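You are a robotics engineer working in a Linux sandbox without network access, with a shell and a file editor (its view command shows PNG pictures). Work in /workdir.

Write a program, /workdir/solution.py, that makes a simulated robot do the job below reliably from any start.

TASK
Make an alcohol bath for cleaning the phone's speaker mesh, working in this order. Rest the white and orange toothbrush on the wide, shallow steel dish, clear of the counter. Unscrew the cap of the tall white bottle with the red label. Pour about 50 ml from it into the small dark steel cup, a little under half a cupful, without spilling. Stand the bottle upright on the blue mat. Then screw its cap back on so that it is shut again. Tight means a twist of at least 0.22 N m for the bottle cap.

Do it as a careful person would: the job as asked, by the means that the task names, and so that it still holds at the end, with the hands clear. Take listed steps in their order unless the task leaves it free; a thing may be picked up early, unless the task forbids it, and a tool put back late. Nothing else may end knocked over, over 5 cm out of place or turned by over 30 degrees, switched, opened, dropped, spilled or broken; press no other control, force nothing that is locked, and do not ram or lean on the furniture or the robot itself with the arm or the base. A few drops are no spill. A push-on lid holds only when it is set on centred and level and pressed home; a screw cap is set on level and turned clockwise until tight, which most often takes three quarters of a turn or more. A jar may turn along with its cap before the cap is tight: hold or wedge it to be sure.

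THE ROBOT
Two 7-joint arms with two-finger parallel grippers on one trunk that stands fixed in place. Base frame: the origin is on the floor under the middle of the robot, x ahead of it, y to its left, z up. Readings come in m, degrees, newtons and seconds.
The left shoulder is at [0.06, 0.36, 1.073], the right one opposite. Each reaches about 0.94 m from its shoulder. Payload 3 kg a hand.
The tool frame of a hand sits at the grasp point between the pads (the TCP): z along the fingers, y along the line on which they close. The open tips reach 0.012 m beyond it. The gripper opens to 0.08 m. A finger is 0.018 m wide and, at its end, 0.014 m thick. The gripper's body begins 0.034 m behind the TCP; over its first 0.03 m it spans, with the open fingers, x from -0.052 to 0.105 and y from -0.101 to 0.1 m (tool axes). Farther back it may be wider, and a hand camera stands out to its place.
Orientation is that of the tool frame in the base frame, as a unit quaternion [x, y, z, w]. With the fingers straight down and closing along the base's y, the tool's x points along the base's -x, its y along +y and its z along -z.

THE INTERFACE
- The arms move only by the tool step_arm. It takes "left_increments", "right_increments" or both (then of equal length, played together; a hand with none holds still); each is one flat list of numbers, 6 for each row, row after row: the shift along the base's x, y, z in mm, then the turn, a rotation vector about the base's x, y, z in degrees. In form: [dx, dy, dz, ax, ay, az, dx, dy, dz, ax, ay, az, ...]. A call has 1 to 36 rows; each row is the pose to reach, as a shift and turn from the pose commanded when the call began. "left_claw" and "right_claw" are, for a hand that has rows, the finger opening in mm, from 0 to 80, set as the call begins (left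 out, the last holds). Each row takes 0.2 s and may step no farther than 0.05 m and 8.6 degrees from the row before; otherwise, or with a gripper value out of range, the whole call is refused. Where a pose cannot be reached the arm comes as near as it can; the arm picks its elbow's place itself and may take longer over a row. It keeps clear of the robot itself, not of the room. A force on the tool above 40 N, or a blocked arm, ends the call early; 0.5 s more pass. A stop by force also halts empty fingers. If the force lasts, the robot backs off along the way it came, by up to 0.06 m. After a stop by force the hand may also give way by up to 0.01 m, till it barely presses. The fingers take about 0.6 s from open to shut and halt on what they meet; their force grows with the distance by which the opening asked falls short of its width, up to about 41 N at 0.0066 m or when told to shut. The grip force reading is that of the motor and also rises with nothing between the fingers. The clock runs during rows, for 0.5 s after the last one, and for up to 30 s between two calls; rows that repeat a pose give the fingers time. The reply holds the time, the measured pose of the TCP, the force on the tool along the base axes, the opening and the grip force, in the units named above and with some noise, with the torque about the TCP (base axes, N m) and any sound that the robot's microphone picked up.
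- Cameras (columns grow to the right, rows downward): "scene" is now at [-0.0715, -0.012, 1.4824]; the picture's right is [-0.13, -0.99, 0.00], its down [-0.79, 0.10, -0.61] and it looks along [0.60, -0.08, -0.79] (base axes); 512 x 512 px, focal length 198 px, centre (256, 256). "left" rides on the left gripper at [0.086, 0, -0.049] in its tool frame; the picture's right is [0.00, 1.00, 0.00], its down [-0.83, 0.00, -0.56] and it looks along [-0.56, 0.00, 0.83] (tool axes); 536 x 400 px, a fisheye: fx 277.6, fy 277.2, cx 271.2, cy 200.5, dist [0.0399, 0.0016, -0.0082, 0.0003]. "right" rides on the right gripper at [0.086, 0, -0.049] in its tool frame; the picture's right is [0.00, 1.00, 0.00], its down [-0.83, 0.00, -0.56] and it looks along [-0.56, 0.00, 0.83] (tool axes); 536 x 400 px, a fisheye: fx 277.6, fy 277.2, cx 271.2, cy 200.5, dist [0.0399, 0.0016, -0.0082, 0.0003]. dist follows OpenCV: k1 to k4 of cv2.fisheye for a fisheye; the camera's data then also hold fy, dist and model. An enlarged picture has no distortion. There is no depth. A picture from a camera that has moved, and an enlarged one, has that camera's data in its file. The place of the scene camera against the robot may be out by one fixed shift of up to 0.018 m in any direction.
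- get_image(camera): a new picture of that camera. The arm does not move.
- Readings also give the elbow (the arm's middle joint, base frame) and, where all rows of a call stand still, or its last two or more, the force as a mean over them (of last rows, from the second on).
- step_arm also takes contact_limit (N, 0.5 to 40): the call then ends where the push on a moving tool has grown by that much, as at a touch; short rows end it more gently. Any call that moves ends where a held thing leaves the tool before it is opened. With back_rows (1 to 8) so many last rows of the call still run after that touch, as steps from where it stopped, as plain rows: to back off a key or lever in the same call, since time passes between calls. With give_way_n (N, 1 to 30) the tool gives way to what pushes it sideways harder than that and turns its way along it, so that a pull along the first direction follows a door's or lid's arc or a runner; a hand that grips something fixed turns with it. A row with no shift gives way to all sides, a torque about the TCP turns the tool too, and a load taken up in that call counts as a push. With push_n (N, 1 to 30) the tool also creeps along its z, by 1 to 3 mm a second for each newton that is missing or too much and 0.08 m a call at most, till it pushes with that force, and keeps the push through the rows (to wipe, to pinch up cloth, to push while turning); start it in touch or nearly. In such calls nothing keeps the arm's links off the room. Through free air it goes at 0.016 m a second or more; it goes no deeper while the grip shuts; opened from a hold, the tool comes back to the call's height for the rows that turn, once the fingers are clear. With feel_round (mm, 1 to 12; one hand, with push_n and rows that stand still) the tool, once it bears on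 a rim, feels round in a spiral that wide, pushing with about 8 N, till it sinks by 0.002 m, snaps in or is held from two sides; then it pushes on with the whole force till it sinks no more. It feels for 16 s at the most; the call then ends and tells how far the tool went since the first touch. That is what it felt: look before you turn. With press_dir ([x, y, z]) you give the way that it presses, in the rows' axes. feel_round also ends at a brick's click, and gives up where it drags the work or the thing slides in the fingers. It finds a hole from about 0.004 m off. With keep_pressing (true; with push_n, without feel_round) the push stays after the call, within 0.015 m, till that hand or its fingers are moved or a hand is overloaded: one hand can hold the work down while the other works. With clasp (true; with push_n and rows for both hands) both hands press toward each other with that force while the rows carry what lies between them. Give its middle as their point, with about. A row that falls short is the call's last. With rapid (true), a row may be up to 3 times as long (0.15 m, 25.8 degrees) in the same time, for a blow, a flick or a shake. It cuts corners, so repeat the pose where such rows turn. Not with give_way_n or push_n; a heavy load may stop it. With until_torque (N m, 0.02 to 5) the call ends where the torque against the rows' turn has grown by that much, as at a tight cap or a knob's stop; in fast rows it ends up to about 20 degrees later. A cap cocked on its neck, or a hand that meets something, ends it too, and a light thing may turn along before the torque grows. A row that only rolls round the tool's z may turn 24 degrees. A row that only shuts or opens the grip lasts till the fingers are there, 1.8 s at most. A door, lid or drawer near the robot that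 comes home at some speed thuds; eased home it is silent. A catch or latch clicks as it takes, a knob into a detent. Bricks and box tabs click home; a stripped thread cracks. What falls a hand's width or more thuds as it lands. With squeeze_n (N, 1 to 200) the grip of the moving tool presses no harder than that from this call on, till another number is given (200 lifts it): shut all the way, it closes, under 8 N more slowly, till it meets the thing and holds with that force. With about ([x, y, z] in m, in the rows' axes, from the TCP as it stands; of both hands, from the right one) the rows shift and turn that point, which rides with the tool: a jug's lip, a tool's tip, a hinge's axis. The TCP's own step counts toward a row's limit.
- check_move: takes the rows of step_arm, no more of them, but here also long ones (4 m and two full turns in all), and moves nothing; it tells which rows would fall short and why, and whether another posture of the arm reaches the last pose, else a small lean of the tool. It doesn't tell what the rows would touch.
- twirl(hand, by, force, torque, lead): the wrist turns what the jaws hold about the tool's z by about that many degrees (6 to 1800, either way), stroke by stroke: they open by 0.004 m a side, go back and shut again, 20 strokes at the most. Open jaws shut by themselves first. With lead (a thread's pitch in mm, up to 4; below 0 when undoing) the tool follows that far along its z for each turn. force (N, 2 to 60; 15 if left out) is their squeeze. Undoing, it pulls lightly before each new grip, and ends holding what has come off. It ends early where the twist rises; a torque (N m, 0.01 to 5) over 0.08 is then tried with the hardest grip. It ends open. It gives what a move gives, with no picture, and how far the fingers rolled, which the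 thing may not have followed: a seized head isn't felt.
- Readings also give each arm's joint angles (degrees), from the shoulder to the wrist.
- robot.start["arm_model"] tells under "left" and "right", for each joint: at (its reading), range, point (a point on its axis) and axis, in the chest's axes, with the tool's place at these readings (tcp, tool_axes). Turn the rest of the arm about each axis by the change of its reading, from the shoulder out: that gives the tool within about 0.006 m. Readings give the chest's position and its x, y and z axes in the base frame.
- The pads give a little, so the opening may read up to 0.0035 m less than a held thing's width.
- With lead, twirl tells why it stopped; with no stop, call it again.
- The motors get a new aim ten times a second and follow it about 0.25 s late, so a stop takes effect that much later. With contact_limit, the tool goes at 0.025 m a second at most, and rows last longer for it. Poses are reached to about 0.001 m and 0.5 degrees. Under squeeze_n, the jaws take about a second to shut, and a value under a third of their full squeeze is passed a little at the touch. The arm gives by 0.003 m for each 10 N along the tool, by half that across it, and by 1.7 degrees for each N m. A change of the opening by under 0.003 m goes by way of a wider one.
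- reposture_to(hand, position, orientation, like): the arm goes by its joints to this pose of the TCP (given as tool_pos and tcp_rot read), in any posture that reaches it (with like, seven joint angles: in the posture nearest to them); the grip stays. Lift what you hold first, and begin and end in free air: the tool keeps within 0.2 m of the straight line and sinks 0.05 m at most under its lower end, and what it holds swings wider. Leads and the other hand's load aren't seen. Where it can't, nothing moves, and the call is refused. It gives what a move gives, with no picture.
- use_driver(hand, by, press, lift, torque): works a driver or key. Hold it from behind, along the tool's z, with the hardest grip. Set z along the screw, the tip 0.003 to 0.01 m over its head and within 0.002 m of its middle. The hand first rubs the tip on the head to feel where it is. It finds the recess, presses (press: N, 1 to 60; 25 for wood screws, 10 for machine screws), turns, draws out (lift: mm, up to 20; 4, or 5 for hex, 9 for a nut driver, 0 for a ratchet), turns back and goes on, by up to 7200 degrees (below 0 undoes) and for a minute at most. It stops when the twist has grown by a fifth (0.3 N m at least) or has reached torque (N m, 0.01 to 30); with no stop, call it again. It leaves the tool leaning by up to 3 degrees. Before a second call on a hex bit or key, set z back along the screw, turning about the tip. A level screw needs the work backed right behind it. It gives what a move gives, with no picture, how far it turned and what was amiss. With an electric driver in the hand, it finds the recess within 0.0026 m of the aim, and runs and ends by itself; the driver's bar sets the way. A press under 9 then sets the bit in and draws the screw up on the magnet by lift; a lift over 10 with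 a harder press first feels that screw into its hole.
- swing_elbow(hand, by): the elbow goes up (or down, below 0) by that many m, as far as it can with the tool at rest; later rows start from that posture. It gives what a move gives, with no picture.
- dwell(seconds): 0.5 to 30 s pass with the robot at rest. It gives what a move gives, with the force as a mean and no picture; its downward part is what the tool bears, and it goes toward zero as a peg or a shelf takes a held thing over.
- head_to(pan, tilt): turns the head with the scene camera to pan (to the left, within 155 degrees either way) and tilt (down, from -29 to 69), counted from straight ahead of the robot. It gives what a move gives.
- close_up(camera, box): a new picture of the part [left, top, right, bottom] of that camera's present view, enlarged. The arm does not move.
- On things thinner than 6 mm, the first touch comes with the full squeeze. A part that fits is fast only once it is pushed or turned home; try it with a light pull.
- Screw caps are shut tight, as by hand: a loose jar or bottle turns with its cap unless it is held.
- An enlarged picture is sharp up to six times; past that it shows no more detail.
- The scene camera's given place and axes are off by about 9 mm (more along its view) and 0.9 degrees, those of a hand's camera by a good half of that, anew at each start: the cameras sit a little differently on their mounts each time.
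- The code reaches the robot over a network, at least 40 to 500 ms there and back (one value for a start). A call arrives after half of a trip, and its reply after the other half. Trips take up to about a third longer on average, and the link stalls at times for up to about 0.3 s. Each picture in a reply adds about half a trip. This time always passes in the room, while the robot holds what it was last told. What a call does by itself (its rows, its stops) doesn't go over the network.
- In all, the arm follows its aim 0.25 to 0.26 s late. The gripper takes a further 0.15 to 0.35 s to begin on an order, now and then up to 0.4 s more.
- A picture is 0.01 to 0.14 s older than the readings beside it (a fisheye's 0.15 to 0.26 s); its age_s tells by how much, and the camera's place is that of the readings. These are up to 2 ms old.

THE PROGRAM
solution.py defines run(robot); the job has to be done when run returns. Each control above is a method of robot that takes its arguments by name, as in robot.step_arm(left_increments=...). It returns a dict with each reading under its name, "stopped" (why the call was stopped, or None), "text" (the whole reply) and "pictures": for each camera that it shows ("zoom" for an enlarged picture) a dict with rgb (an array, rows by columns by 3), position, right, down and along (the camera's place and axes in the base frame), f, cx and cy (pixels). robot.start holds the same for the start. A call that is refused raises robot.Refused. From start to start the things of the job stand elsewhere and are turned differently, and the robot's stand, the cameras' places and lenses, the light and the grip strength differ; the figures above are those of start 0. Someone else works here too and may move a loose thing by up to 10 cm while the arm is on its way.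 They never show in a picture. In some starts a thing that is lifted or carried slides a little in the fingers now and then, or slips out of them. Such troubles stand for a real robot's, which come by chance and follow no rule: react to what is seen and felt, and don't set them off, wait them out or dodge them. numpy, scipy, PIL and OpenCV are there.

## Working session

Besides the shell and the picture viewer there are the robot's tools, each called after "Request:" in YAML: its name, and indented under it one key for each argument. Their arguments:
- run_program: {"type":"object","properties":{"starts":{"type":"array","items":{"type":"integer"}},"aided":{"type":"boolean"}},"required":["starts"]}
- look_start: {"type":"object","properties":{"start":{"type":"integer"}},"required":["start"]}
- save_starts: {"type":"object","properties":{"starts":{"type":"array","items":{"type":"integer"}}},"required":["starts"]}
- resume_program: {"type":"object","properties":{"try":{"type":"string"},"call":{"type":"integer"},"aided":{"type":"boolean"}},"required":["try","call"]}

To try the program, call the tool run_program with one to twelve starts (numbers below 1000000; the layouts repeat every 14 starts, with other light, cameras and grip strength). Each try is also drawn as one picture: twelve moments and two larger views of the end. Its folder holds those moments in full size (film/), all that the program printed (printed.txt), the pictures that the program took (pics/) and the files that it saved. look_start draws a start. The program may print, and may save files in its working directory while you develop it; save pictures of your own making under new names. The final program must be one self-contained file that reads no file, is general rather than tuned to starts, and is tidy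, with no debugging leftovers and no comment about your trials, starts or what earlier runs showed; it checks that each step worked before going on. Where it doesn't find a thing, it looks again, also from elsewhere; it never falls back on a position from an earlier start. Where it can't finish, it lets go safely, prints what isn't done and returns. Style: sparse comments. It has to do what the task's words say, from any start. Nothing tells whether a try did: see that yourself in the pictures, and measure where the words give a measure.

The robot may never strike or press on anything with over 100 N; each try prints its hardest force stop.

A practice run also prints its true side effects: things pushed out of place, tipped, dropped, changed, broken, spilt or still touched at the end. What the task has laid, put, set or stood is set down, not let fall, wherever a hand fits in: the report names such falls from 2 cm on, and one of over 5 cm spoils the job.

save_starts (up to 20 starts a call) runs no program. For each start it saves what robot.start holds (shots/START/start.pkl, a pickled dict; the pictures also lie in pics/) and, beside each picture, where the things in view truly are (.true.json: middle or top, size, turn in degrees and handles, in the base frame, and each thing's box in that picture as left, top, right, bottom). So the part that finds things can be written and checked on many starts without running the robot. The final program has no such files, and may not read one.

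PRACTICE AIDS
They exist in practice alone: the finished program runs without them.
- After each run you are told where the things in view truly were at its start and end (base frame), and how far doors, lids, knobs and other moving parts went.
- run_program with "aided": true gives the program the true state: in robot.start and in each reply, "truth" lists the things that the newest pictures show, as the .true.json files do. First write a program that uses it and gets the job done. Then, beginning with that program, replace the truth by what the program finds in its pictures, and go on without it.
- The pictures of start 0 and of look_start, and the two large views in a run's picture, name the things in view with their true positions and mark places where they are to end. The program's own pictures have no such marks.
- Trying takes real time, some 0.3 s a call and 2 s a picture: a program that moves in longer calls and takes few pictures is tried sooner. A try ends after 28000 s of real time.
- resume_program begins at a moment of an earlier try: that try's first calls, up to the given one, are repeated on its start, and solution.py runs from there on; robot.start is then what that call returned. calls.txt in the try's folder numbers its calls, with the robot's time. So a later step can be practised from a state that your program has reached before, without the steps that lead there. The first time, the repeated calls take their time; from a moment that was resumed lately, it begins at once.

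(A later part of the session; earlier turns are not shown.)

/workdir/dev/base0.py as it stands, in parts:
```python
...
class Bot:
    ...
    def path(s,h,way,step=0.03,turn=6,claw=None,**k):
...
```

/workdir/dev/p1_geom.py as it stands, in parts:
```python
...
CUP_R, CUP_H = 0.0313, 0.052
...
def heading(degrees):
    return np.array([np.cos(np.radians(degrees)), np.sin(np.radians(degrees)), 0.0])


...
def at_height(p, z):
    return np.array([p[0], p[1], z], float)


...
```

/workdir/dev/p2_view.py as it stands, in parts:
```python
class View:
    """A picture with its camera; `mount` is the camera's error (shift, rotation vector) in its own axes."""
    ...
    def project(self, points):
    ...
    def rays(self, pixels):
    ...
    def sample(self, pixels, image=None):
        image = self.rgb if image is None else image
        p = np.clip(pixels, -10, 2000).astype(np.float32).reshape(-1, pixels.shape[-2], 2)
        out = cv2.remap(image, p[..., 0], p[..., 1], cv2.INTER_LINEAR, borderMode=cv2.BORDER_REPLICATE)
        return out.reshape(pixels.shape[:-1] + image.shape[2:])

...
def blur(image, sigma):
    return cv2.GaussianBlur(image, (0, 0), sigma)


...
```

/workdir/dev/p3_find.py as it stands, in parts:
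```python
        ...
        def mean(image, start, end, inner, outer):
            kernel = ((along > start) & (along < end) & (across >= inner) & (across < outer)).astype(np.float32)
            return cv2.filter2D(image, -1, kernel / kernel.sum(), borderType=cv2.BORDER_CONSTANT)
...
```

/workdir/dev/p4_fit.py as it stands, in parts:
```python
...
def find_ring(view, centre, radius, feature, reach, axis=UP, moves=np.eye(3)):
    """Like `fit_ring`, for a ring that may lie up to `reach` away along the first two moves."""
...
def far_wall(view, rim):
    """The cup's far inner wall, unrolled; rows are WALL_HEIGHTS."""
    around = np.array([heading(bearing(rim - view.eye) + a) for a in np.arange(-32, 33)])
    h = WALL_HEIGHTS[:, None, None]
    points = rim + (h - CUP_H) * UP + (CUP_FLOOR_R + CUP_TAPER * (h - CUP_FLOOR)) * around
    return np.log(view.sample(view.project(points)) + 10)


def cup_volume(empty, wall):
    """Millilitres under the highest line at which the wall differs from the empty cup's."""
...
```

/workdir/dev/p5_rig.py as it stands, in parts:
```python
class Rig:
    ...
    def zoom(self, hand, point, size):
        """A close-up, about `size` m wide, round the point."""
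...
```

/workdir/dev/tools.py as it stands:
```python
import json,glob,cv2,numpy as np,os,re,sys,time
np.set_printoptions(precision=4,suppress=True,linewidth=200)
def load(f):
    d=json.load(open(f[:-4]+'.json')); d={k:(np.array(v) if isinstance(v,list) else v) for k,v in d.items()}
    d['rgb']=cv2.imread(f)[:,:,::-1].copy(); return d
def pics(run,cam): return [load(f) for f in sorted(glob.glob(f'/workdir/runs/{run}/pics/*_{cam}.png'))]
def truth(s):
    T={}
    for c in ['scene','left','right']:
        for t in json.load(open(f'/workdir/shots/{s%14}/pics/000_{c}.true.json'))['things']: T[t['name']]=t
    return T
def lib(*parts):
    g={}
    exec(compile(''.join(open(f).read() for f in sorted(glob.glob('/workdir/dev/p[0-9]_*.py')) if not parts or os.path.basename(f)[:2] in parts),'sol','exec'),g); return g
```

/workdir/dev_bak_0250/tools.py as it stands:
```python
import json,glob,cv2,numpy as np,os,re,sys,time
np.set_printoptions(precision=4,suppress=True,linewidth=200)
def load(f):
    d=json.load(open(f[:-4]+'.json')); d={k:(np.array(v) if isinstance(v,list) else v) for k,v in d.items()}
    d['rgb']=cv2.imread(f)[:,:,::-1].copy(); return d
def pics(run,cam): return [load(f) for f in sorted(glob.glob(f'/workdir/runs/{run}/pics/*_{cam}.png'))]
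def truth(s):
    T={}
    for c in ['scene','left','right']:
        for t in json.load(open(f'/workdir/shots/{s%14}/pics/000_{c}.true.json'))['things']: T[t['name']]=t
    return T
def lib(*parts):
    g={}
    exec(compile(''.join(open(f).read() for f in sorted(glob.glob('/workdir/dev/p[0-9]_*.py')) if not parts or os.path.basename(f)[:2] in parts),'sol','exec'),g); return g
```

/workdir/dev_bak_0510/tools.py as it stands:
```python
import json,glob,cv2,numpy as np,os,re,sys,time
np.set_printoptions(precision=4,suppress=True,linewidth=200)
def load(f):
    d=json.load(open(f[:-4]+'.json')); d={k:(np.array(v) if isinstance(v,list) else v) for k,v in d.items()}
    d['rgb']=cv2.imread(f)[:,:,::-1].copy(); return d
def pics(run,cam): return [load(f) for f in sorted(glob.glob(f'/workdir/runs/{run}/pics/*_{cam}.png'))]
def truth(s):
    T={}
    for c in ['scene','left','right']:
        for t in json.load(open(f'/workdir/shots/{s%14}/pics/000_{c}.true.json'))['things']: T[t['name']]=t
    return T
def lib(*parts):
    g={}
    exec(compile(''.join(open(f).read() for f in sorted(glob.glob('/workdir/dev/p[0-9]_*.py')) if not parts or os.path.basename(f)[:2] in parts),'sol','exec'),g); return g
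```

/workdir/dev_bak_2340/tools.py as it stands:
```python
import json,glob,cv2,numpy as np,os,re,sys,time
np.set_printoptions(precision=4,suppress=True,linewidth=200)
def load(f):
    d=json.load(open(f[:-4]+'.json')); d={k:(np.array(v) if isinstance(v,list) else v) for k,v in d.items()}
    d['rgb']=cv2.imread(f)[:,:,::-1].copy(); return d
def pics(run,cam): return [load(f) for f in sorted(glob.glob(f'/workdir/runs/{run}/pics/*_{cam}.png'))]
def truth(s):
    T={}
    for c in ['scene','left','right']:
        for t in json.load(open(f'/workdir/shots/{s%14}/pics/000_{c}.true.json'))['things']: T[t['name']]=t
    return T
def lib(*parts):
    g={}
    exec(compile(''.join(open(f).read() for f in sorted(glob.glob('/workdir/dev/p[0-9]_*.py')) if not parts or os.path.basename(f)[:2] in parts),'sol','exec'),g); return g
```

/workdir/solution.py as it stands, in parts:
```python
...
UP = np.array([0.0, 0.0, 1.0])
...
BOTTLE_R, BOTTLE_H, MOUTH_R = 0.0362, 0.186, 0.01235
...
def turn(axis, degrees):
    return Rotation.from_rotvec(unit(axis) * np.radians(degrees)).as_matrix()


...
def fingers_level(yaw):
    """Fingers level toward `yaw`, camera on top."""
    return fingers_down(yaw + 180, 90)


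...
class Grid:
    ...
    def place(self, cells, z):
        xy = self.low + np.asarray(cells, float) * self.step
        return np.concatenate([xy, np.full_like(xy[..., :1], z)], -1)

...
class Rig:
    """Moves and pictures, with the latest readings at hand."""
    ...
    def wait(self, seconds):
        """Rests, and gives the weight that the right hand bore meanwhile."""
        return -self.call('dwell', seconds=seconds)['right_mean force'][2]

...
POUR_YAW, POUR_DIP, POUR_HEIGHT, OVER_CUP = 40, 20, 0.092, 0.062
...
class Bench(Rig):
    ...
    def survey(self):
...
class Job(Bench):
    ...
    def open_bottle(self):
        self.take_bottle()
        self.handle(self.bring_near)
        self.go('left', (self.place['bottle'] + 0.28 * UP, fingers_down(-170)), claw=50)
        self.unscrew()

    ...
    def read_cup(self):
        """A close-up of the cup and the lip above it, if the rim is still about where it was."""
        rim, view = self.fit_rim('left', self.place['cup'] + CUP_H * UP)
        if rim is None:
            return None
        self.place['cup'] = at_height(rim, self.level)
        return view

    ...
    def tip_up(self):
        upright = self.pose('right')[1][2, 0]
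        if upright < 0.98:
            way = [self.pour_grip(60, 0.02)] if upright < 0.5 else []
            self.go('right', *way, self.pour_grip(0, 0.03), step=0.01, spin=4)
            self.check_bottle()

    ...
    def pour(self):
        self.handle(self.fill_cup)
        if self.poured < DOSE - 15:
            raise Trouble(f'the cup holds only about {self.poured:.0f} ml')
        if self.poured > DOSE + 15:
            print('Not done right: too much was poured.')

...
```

View /workdir/v/a.png

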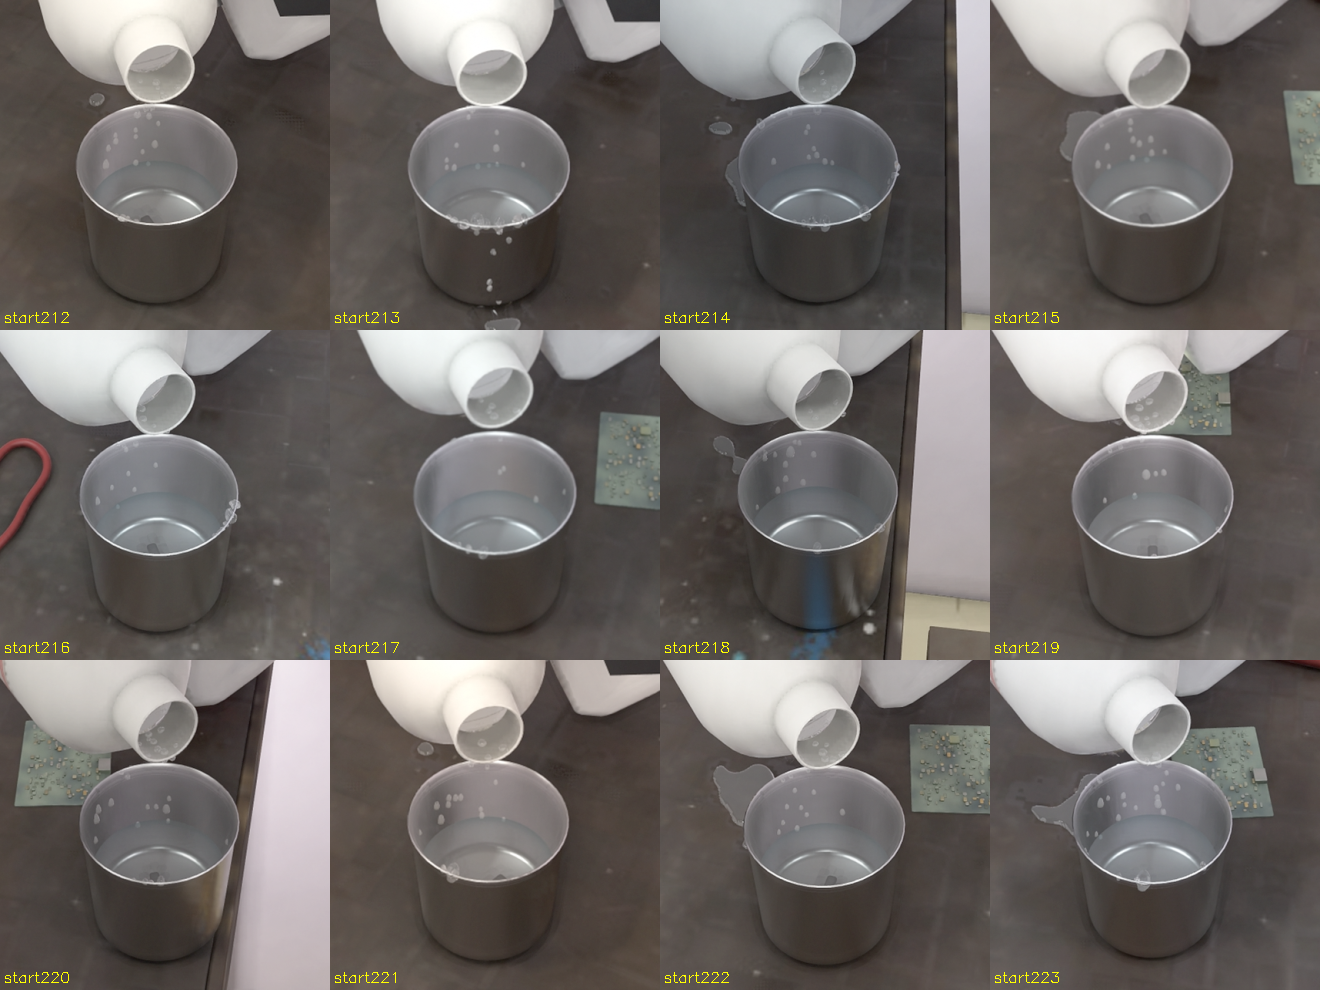

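View /workdir/runs/029_start213/film.png

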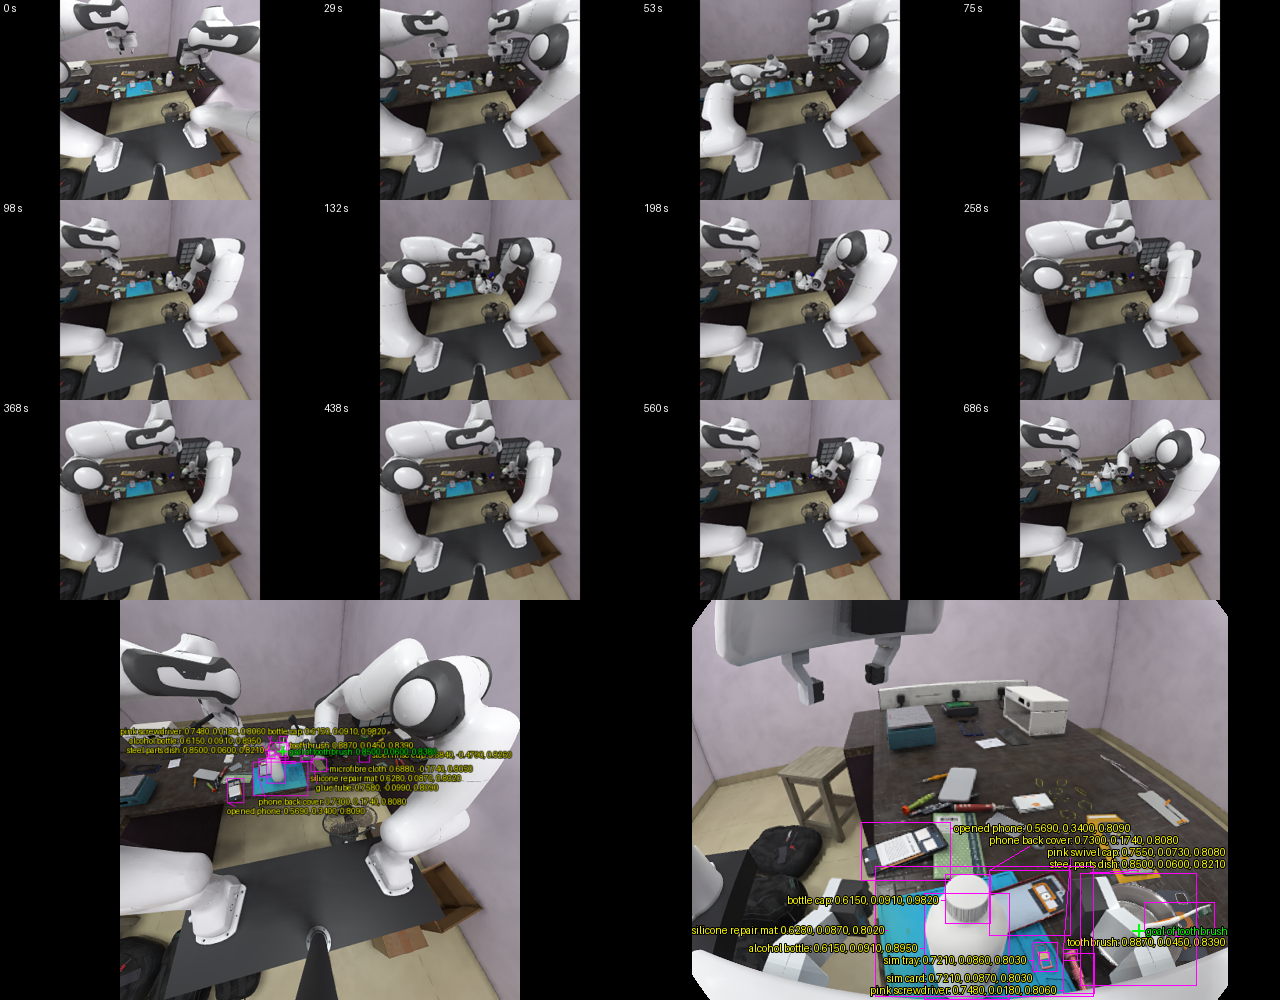

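```bash
cd /workdir && cp solution.py solution_029.py && cp -r dev dev_bak_0800 && cat dev/x_pour.py; for r in 021 022 023 024; do echo "== $r"; diff <(tail -45 runs/${r}_start26/solution.py) <(tail -45 runs/021_start26/solution.py) | grep '^<'; done; cat dev/kin.py | head -60
```

```text
import base64, pickle, sys
_pg = Job.pour_grip
def pg(self, tilt, back=0.0):
    p, r = _pg(self, tilt, back); return p + VAR['fwd'] * heading(POUR_YAW + 90) - VAR.get('low', 0) * UP, r
Job.pour_grip = pg
def run(robot):
    first, LOG['n'], saved = pickle.loads(base64.b64decode(RESUME))
    st = dict(robot.dwell(seconds=1)); st['pictures'] = {h: robot.get_image(camera=h)['pictures'][h] for h in ('left', 'right')}
    robot.start = st
    job = Job(robot); vars(job).update(saved); out = []
    try:
        job.read_cup(); job.find_mouth()
        tilt = VAR['from']
        job.go('right', job.pour_grip(tilt), spin=2, step=0.004); job.trim('right', *job.pour_grip(tilt))
        before = job.wall(job.read_cup()); t0 = job.state['clock']
        for t, n in VAR['plan']:
            job.tip(t); out.append(f'@{t}[{np.degrees(np.arccos(job.pose("right")[1][2, 0])):.2f}]')
            for _ in range(n):
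                if VAR.get('dwell'): job.wait(VAR['dwell'])
                rim = job.place['cup'] + CUP_H * UP
                view = job.zoom('left', rim + 0.028 * UP, 0.15)
                ml = cup_volume(before, job.wall(view)); out.append(f'{ml:.0f}({job.state["clock"] - t0:.1f}s)')
                if ml > VAR.get('stop', 46): break
            if ml > VAR.get('stop', 46): break
        job.tip(t - 6); job.wait(8)
        out.append(f'final {cup_volume(before, job.wall(job.read_cup())):.0f}')
        job.tip_up(); job.zoom('left', job.place['cup'], 0.2)
    except Exception:
        traceback.print_exc(file=sys.stdout)
    print('=' * 2500); print(VAR, ' '.join(out))
== 021
== 022
< RESUME = 'gASVNQMAAAAAAABLA0tXfZQojAVtb3VudJR9lCiMBGxlZnSUjBZudW1weS5fY29yZS5tdWx0aWFycmF5lIwMX3JlY29uc3RydWN0lJOUjAVudW1weZSMB25kYXJyYXmUk5RLAIWUQwFilIeUUpQoSwFLBoWUaAeMBWR0eXBllJOUjAJmOJSJiIeUUpQoSwOMATyUTk5OSv////9K/////0sAdJRiiUMwY0HC6LH5Qb+HxGLBBixsPwqKYOoQ9jy/hLDWi3LiWj9G8Z3Yqnl+P1xlkXqpz3c/lHSUYowFcmlnaHSUaAZoCUsAhZRoC4eUUpQoSwFLBoWUaBOJQzAePUChQ8RwP3uJEq3cLmE/jrDPwy4SdD+RLyrw02eAv3jbqlQnX2I/eidiZ3lTdz+UdJRidYwFbGV2ZWyURz/pmxTynr1EjAVwbGFjZZR9lCiMA21hdJRoBmgJSwCFlGgLh5RSlChLAUsDhZRoE4lDGHoUrkfheuI/RIts5/upwT9EvZ7yFJvpP5R0lGKMBWJydXNolGgGaAlLAIWUaAuHlFKUKEsBSwOFlGgTiUMY1IWCy10m4D8WFCHC1HOgP0S9nvIUm+k/lHSUYowEZGlzaJRoBmgJSwCFlGgLh5RSlChLAUsDhZRoE4lDGJqZmZmZmek/2M73U+Oluz9EvZ7yFJvpP5R0lGKMBmJvdHRsZZRoBmgJSwCFlGgLh5RSlChLAUsDhZRoE4lDGCmYqhLGUOE/k1h0fUXdw79EvZ7yFJvpP5R0lGKMA2N1cJRoBmgJSwCFlGgLh5RSlChLAUsDhZRoE4lDGAuTUd/L3OI/eft/eX+x279EvZ7yFJvpP5R0lGJ1jAR0YWlslGgGaAlLAIWUaAuHlFKUKEsBSwOFlGgTiUMYBITduJuf2r8P9JjDixntvwAAAAAAAAAAlHSUYowDeWF3lEsyjARob2xklGgGaAlLAIWUaAuHlFKUKEsBSwOFlGgTiUMYMzMzMzMzs78AAAAAAAAAAPyp8dJNYnA/lHSUYowFc3RhbmSUSzJoUIaUjApzb3VuZF9ncmlwlIiMBHRpbHSUSwCMBGZ1bGyUTowGcG91cmVklEsAdYeULg==';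 VAR = dict(fwd=0.007, plan=[(87,1),(88.5,1),(91,12)], stop=40, **{'from':85.5})
== 023
< RESUME = 'gASVNQMAAAAAAABLA0tXfZQojAVtb3VudJR9lCiMBGxlZnSUjBZudW1weS5fY29yZS5tdWx0aWFycmF5lIwMX3JlY29uc3RydWN0lJOUjAVudW1weZSMB25kYXJyYXmUk5RLAIWUQwFilIeUUpQoSwFLBoWUaAeMBWR0eXBllJOUjAJmOJSJiIeUUpQoSwOMATyUTk5OSv////9K/////0sAdJRiiUMwY0HC6LH5Qb+HxGLBBixsPwqKYOoQ9jy/hLDWi3LiWj9G8Z3Yqnl+P1xlkXqpz3c/lHSUYowFcmlnaHSUaAZoCUsAhZRoC4eUUpQoSwFLBoWUaBOJQzAePUChQ8RwP3uJEq3cLmE/jrDPwy4SdD+RLyrw02eAv3jbqlQnX2I/eidiZ3lTdz+UdJRidYwFbGV2ZWyURz/pmxTynr1EjAVwbGFjZZR9lCiMA21hdJRoBmgJSwCFlGgLh5RSlChLAUsDhZRoE4lDGHoUrkfheuI/RIts5/upwT9EvZ7yFJvpP5R0lGKMBWJydXNolGgGaAlLAIWUaAuHlFKUKEsBSwOFlGgTiUMY1IWCy10m4D8WFCHC1HOgP0S9nvIUm+k/lHSUYowEZGlzaJRoBmgJSwCFlGgLh5RSlChLAUsDhZRoE4lDGJqZmZmZmek/2M73U+Oluz9EvZ7yFJvpP5R0lGKMBmJvdHRsZZRoBmgJSwCFlGgLh5RSlChLAUsDhZRoE4lDGCmYqhLGUOE/k1h0fUXdw79EvZ7yFJvpP5R0lGKMA2N1cJRoBmgJSwCFlGgLh5RSlChLAUsDhZRoE4lDGAuTUd/L3OI/eft/eX+x279EvZ7yFJvpP5R0lGJ1jAR0YWlslGgGaAlLAIWUaAuHlFKUKEsBSwOFlGgTiUMYBITduJuf2r8P9JjDixntvwAAAAAAAAAAlHSUYowDeWF3lEsyjARob2xklGgGaAlLAIWUaAuHlFKUKEsBSwOFlGgTiUMYMzMzMzMzs78AAAAAAAAAAPyp8dJNYnA/lHSUYowFc3RhbmSUSzJoUIaUjApzb3VuZF9ncmlwlIiMBHRpbHSUSwCMBGZ1bGyUTowGcG91cmVklEsAdYeULg=='; VAR = dict(fwd=0.012, plan=[(87,1),(88.5,1),(90,12),(90.5,6)], **{'from':85.5})
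== 024
< RESUME = 'gASVNQMAAAAAAABLA0tXfZQojAVtb3VudJR9lCiMBGxlZnSUjBZudW1weS5fY29yZS5tdWx0aWFycmF5lIwMX3JlY29uc3RydWN0lJOUjAVudW1weZSMB25kYXJyYXmUk5RLAIWUQwFilIeUUpQoSwFLBoWUaAeMBWR0eXBllJOUjAJmOJSJiIeUUpQoSwOMATyUTk5OSv////9K/////0sAdJRiiUMwY0HC6LH5Qb+HxGLBBixsPwqKYOoQ9jy/hLDWi3LiWj9G8Z3Yqnl+P1xlkXqpz3c/lHSUYowFcmlnaHSUaAZoCUsAhZRoC4eUUpQoSwFLBoWUaBOJQzAePUChQ8RwP3uJEq3cLmE/jrDPwy4SdD+RLyrw02eAv3jbqlQnX2I/eidiZ3lTdz+UdJRidYwFbGV2ZWyURz/pmxTynr1EjAVwbGFjZZR9lCiMA21hdJRoBmgJSwCFlGgLh5RSlChLAUsDhZRoE4lDGHoUrkfheuI/RIts5/upwT9EvZ7yFJvpP5R0lGKMBWJydXNolGgGaAlLAIWUaAuHlFKUKEsBSwOFlGgTiUMY1IWCy10m4D8WFCHC1HOgP0S9nvIUm+k/lHSUYowEZGlzaJRoBmgJSwCFlGgLh5RSlChLAUsDhZRoE4lDGJqZmZmZmek/2M73U+Oluz9EvZ7yFJvpP5R0lGKMBmJvdHRsZZRoBmgJSwCFlGgLh5RSlChLAUsDhZRoE4lDGCmYqhLGUOE/k1h0fUXdw79EvZ7yFJvpP5R0lGKMA2N1cJRoBmgJSwCFlGgLh5RSlChLAUsDhZRoE4lDGAuTUd/L3OI/eft/eX+x279EvZ7yFJvpP5R0lGJ1jAR0YWlslGgGaAlLAIWUaAuHlFKUKEsBSwOFlGgTiUMYBITduJuf2r8P9JjDixntvwAAAAAAAAAAlHSUYowDeWF3lEsyjARob2xklGgGaAlLAIWUaAuHlFKUKEsBSwOFlGgTiUMYMzMzMzMzs78AAAAAAAAAAPyp8dJNYnA/lHSUYowFc3RhbmSUSzJoUIaUjApzb3VuZF9ncmlwlIiMBHRpbHSUSwCMBGZ1bGyUTowGcG91cmVklEsAdYeULg=='; VAR = dict(fwd=0.012, dwell=1, plan=[(87,1),(88.5,8),(89,5),(90,5)], **{'from':85.5})
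import numpy as np, pickle
from scipy.spatial.transform import Rotation as Rot
def rot(axis,deg):
    a=np.asarray(axis,float); x,y,z=a/np.linalg.norm(a); t=np.radians(deg); c,s=np.cos(t),np.sin(t); C=1-c
    return np.array([[c+x*x*C,x*y*C-z*s,x*z*C+y*s],[y*x*C+z*s,c+y*y*C,y*z*C-x*s],[z*x*C-y*s,z*y*C+x*s,c+z*z*C]])
class Kin:
    def __init__(s,start,hand):
        m=start['arm_model'][hand]; s.at=np.array(m['at']); s.rng=np.array(m['range'])
        c=np.array(start['chest position'])
        s.pt=np.array(m['point'])+c; s.ax=np.array(m['axis']); s.tcp=np.array(m['tcp'])+c; s.R0=np.array(m['tool_axes']).T
    def fk(s,q):
        R=np.eye(3); t=np.zeros(3); P=[];A=[]
        for i in range(7):
            P.append(R@s.pt[i]+t); A.append(R@s.ax[i])
            Ri=rot(s.ax[i],q[i]-s.at[i]); t=t+R@(s.pt[i]-Ri@s.pt[i]); R=R@Ri
        return R@s.tcp+t,R@s.R0,np.array(P),np.array(A)
    def ik(s,p,R,q0,it=80,null=0.0):
        q=np.array(q0,float); mid=s.rng.mean(1); half=(s.rng[:,1]-s.rng[:,0])/2
        for k in range(it):
            t,Rt,P,A=s.fk(q)
            e=np.r_[p-t,0.3*Rot.from_matrix(R@Rt.T).as_rotvec()]
            if np.linalg.norm(e)<3e-4 and (not null or k>10): break
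            J=np.vstack([np.cross(A,t-P).T,0.3*A.T])
            Ji=J.T@np.linalg.inv(J@J.T+1e-4*np.eye(6))
            dq=np.degrees(Ji@e)
            if null: dq+=(np.eye(7)-Ji@J)@(-null*((q-mid)/half)**5*20)
            dq*=min(1,20/max(abs(dq).max(),1e-9))
            q=np.clip(q+dq,s.rng[:,0],s.rng[:,1])
        return q,np.linalg.norm(e)
    def margin(s,q): return np.minimum(q-s.rng[:,0],s.rng[:,1]-q)
def side(psi,up=1,pitch=0):
    d=np.array([np.cos(np.radians(psi)),np.sin(np.radians(psi)),0]); x=np.array([0,0,up*1.]); y=np.cross(d,x)
    R=np.c_[x,y,d]
    return rot(np.cross([0,0,1],d),pitch)@R
```

```bash
cd /workdir && cat > dev/wet2.py <<'E'
"""per frame: level / wet area (mm2) on the counter behind the cup"""
import sys; sys.path.insert(0,'/workdir/dev')
from tools import *
g=lib('p1','p2','p3','p4'); globals().update(g)
def one(d):
    s=int(d.split('start')[-1]); cup=np.array(truth(s)['steel rinse cup']['centre']) if 'steel rinse cup' in truth(s) else None
    V=[(f[-12:-9],View(load(f),'left',np.zeros(6))) for f in sorted(glob.glob(d+'/pics/*zoom.png'))]
    V=[(n,v) for n,v in V if v.axes[2,2]>-0.75 and v.eye[2]>1.1]
    if len(V)<8: return d+' -'
    last=V[-1][1]; V=[(n,v) for n,v in V if np.linalg.norm(v.eye-last.eye)<0.003 and v.data['f']==last.data['f']]
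    h,w=last.rgb.shape[:2]; ray=last.rays(np.array([[w/2,h/2]]))[0]; c=last.eye+ray*(0.88-last.eye[2])/ray[2]
    rim,share=find_ring(last,at_height(c,0.852),CUP_R,'line',0.02,moves=np.eye(3)[:2])
    a,b=np.meshgrid(np.arange(-0.115,-0.03,0.0008),np.arange(-0.03,0.04,0.0008),indexing='ij')
    P=at_height(rim,0.8)+a[...,None]*heading(130)+b[...,None]*heading(40)
    ref=None; out=[]
    for n,v in V[3:]:
        r,sh=find_ring(v,rim,CUP_R,'line',0.004,moves=np.eye(3)[:2])
        px=v.project(P+r-rim); im=np.log(blur(v.sample(px).mean(-1),1.5)+10)
        hit=v.eye+(P-v.eye)*((0.852-v.eye[2])/(0.8-v.eye[2])); ok=(np.linalg.norm((hit-rim)[...,:2],axis=-1)>CUP_R+0.002)&(np.linalg.norm((P-rim)[...,:2],axis=-1)>CUP_R+0.012)
        wall=far_wall(v,r)
        if ref is None: ref=im; w0=wall; dark=im<np.median(im)+0.3
        df=im-ref; df-=np.median(df[ok&dark]); m=ndimage.binary_opening((df>0.13)&(df<0.75)&ok&dark,iterations=3)
        out.append(f'{cup_volume(w0,wall):.0f}'+(f'({m.sum()*0.64:.0f})' if m.sum() else ''))
    while len(out)>2 and out[1] in('0','1'): out.pop(0)
    return d[-12:]+' '+' '.join(out)
for a in sys.argv[1:]:
    for d in sorted(glob.glob(f'/workdir/runs/{a}*')): print(one(d),flush=True)
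E
timeout 570 python3 dev/wet2.py 029 028
```

```text
029_start212 0 0(72) 0(73) 0(25) 0(25) 0(76) 0(76) 0 0 0 0 0 0 3 11 13 23 16 12 20 24 17 19(80) 20(52) 33(86) 32(54) 35(55) 37(79) 37(61) 40(63) 41(65) 44(62) 45(63) 46(62) 49(83) 50(79) 51(66)
029_start213 0 30(74) 0 0 0 0 0 0 0 0 0 0 0 0 29(100) 29(83) 0 29(84) 43(152) 32(118) 47(108) 43(58) 34(115) 36(110) 37 37 38 38 34(117) 20(87) 29(122) 30(61) 63(104) 63(104) 63(113) 46 35 35
029_start214 0 0(20) 0(20) 0 0 0 0 0 0 1 1 1 1 2 9(20) 10(133) 12(163) 19(148) 22(185) 24(181) 26(185) 28(188) 28(193) 34(168) 38(186) 40(188) 41(192) 43(182) 45(188) 46(188) 48(190) 48(193)
029_start215 0 0(20) 0(20) 0 0 0 0 27 0 0 0 26 30 17 40 39 40 31(20) 22(16) 25(79) 49(135) 51(128) 23(135) 31(76) 31(76) 36(74) 56(139) 55(79) 55(80) 55(79) 71(276) 71(266) 74(271) 75(267) 75(264) 74(267) 76(257) 81(247) 41(248)
029_start216 0 0(52) 0(57) 0(81) 0(83) 0 0 0 0 0 0 1 1 1 1 22 32 35 37 38 39 42 43 45 46 46
029_start217 0 0(44) 0(44) 0(16) 0(25) 0(34) 0(34) 0(20) 0(25) 0(20) 0(29) 13(25) 12(20) 12(20) 18(47) 30 37 43 45 47 49 50(41)
029_start218 0 0(68) 0(174) 0(170) 0 0 0 0 0 0 92(450) 0(32) 92(255) 92(166) 0(216) 92(231) 92(212) 0(159) 88(317) 87(284) 1(266) 86(487) 92(488) 92(486) 0(577) 0(582) 6(569) 0(341)
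029_start219 0 50 64 90(20) 66(20) 90 91(16) 90(259) 92 92 75(109) 77(123) 84(126) 91(136) 91(150) 91(164) 92(163)
029_start220 0 0(41) 0(97) 0(113) 0(106) 0(105) 0(189) 0(189) 0(150) 0(149) 7(264) 9(261) 10(264) 11(289) 17(99) 20(200) 26(198) 21(200) 21(200) 21(197) 27(145) 34(249) 43(249) 46(252) 48(249) 48(248) 49(131)
029_start221 0 17(310) 17(282) 0 0 17(293) 17(262) 18(285) 18(245) 0 0 0 0(20) 23(47) 0(52) 25(226) 0(64) 24(99) 18(332) 26(275) 23(89) 26(144) 23(356) 47(249) 48(324) 0(200) 9(269) 28(291) 23(285) 0(259)
029_start222 0 37 37 0 37 0 0 0 0 0 0 0 0 0 0 0 45 36 48 48 14(57) 42(317) 45(406) 45(406) 44(405) 45(410) 44(406) 53(268) 45(573) 45(388) 48(412) 48(408) 46(412) 48(412) 42(411) 48(408)
029_start223 0 0(16) 0(16) 0 0 0 0 39(295) 0 50 44(276) 53 58 58(70) 66(212) 57(207) 53(212) 62(213) 62(212) 65(208) 65(216) 67(776) 67(471)
028_start200 0 0(16) 0(16) 0(45) 0(45) 0 0 0 0 0 0 7 5 11 20 13 11 12 22(47) 29 17 35 34 29 37 37 40 40 40 41 41 52 55
028_start201 0 0(38) 24 0 0 0 0 0 0 0 0 18 12 24 24 9 29 30 53 26 55 33 34 61 10 10 12 62
028_start202 0 0(79) 0(79) 0(34) 0(29) 2 2 3 4 6 11 12 12 12(77) 15 18(39) 20(23) 23(23) 24(20) 26(23) 28(20) 30(20) 30(26) 33(20) 35(23) 37(23) 39(23) 40(23) 42(23) 44(23) 45(23) 45(26) 47(16) 49(16) 50(23) 51(23) 51(26)
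028_start203 0 0(73) 0(74) 0 0 0 0 3 1 4 7(83) 12 14(16) 15(16) 16 16 29 35 40 43 47 49 50 50(20)
028_start204 0 0(123) 0(123) 0(104) 0(104) 0 0 1(16) 2(16) 1 1 13(52) 17(56) 26(49) 23(204) 37(196) 29(194) 35(196) 35(176) 37(99) 37(143) 38(143) 38(143) 39(158) 41(159) 43(150) 43(150) 43(151) 50(174) 55(174) 56(102)
028_start205 0 0(51) 0(51) 0(98) 0(98) 0(100) 0(100) 0(108) 0(109) 0(166) 0(180) 16(218) 24(278) 41(355) 50(305) 25(204) 37(211) 34(223) 35(403) 22(641) 34(628) 61(506) 18(296)
028_start206 0 7 13 17 29 35 29 32 37 37 41 42(16) 43(16) 55 56
028_start207 
028_start208 0 29(29) 0 0 0 0 0 0 0 0 29 30 30 29 29 24 30 30 35 28 28 28 28 28 28 29 29 29
028_start209 0 59 60 70 77 69 75 71 83 80 82 80 80 79 82 86 87 88 88 68 89 82 82
028_start210 0 0(16) 0(16) 0(38) 0(30) 1 1 2 1 2(946) 2(1033) 19(995) 27(969) 41(972) 47(972) 50(1004) 51(1017) 53(1067)
028_start211 0 6(89) 9(385) 10(382) 11(427) 19(305) 22(305) 34(306) 30(306) 30(303) 41(316) 48(316) 48(317)
```

```bash
cd /workdir && cat > dev/x_gap.py <<'E'


import sys, traceback
VARS = [dict(lip=0.012, H=0.089, dip=26), dict(lip=0.002, H=0.084, dip=30)]
VAR = {}
def pour_grip(self, tilt, back=0.0):
    grip, depth, cosine = -self.hold[0], self.hold[2], np.cos(np.radians(tilt))
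    pivot = BOTTLE_H - VAR['lip'] - CUP_R
    r = turn(heading(POUR_YAW), -tilt) @ fingers_level(POUR_YAW + VAR['dip'] * min(tilt / 60, 1))
    along = (BOTTLE_H - grip - VAR['lip'] + back) * heading(POUR_YAW + 90) + depth * r[:, 2]
    rise = self.raised + back + max((grip - 0.06) * cosine - 0.0055, (grip - pivot) * cosine)
    return self.place['cup'] - along + (VAR['H'] + rise) * UP, r
Job.pour_grip = pour_grip
OUT = []
_wait = Rig.wait
Rig.wait = lambda self, s: _wait(self, min(s, 4))
def weigh(self, s):
    self.wait(s); return 0
Job.weigh = weigh
def measure(self, before):
    self.wait(4); view = self.read_cup()
    if view: self.poured = self.gauge(view, before)
    OUT.append(f'P{self.poured:.0f}'); return view
Job.measure = measure
_gauge = Job.gauge
def gauge(self, *a):
    v = _gauge(self, *a); OUT.append(f'{v:.0f}'); return v
Job.gauge = gauge
_tip = Job.tip
def tip(self, t, **k):
    r = _tip(self, t, **k); OUT.append(f'@{r:.1f}'); return r
Job.tip = tip
_aim = Job.aim
def aim(self, t):
    OUT.append('AIM'); v = _aim(self, t); OUT.append(f'raised {self.raised} q{[round(x) for x in self.state["right_joint angles"]]}')
    self.tilt = max(self.tilt, 85); return v
Job.aim = aim
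def run(robot):
    T = {t['name']: t for t in robot.start.get('truth') or []}
    VAR.update(VARS[PICK(robot, T) % len(VARS)])
    job = Job(robot)
    try:
        job.survey(); job.open_bottle(); job.pour()
        job.tip_up(); job.zoom('left', job.place['cup'], 0.2)
    except Exception:
        traceback.print_exc(file=sys.stdout)
    print(VAR, ' '.join(OUT))
def PICK(robot, T):
    return int(robot.start['pictures']['scene']['rgb'].astype(np.int64).sum())
E
cat > dev/sheet2.py <<'E'
import cv2,glob,numpy as np,sys,re
ims=[]
for a in sys.argv[1:]:
  for d in sorted(glob.glob(f'/workdir/runs/{a}_*')):
    fs=sorted(glob.glob(d+'/pics/*zoom.png')); t=re.search(r"\{.*?\}",open(d+'/printed.txt').read()); t=re.sub(r"[{}' :]",'',t.group(0)) if t else ''
    im=cv2.resize((255*(cv2.imread(fs[-1])/255.)**0.65).astype(np.uint8)[::-1,::-1],(360,360),interpolation=cv2.INTER_AREA)
    cv2.putText(im,d[-3:]+' '+t,(3,352),0,0.5,(0,255,255),1); ims.append((t,im))
ims=[i for _,i in sorted(ims,key=lambda x:x[0])]
while len(ims)%4: ims.append(ims[0]*0)
cv2.imwrite('/workdir/v/a.png',np.vstack([np.hstack(ims[i:i+4]) for i in range(0,len(ims),4)]))
E
cat dev/p[0-9]_*.py dev/x_gap.py > solution.py; python3 -c "import ast;ast.parse(open('solution.py').read())"
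```

```text
(no output)
```

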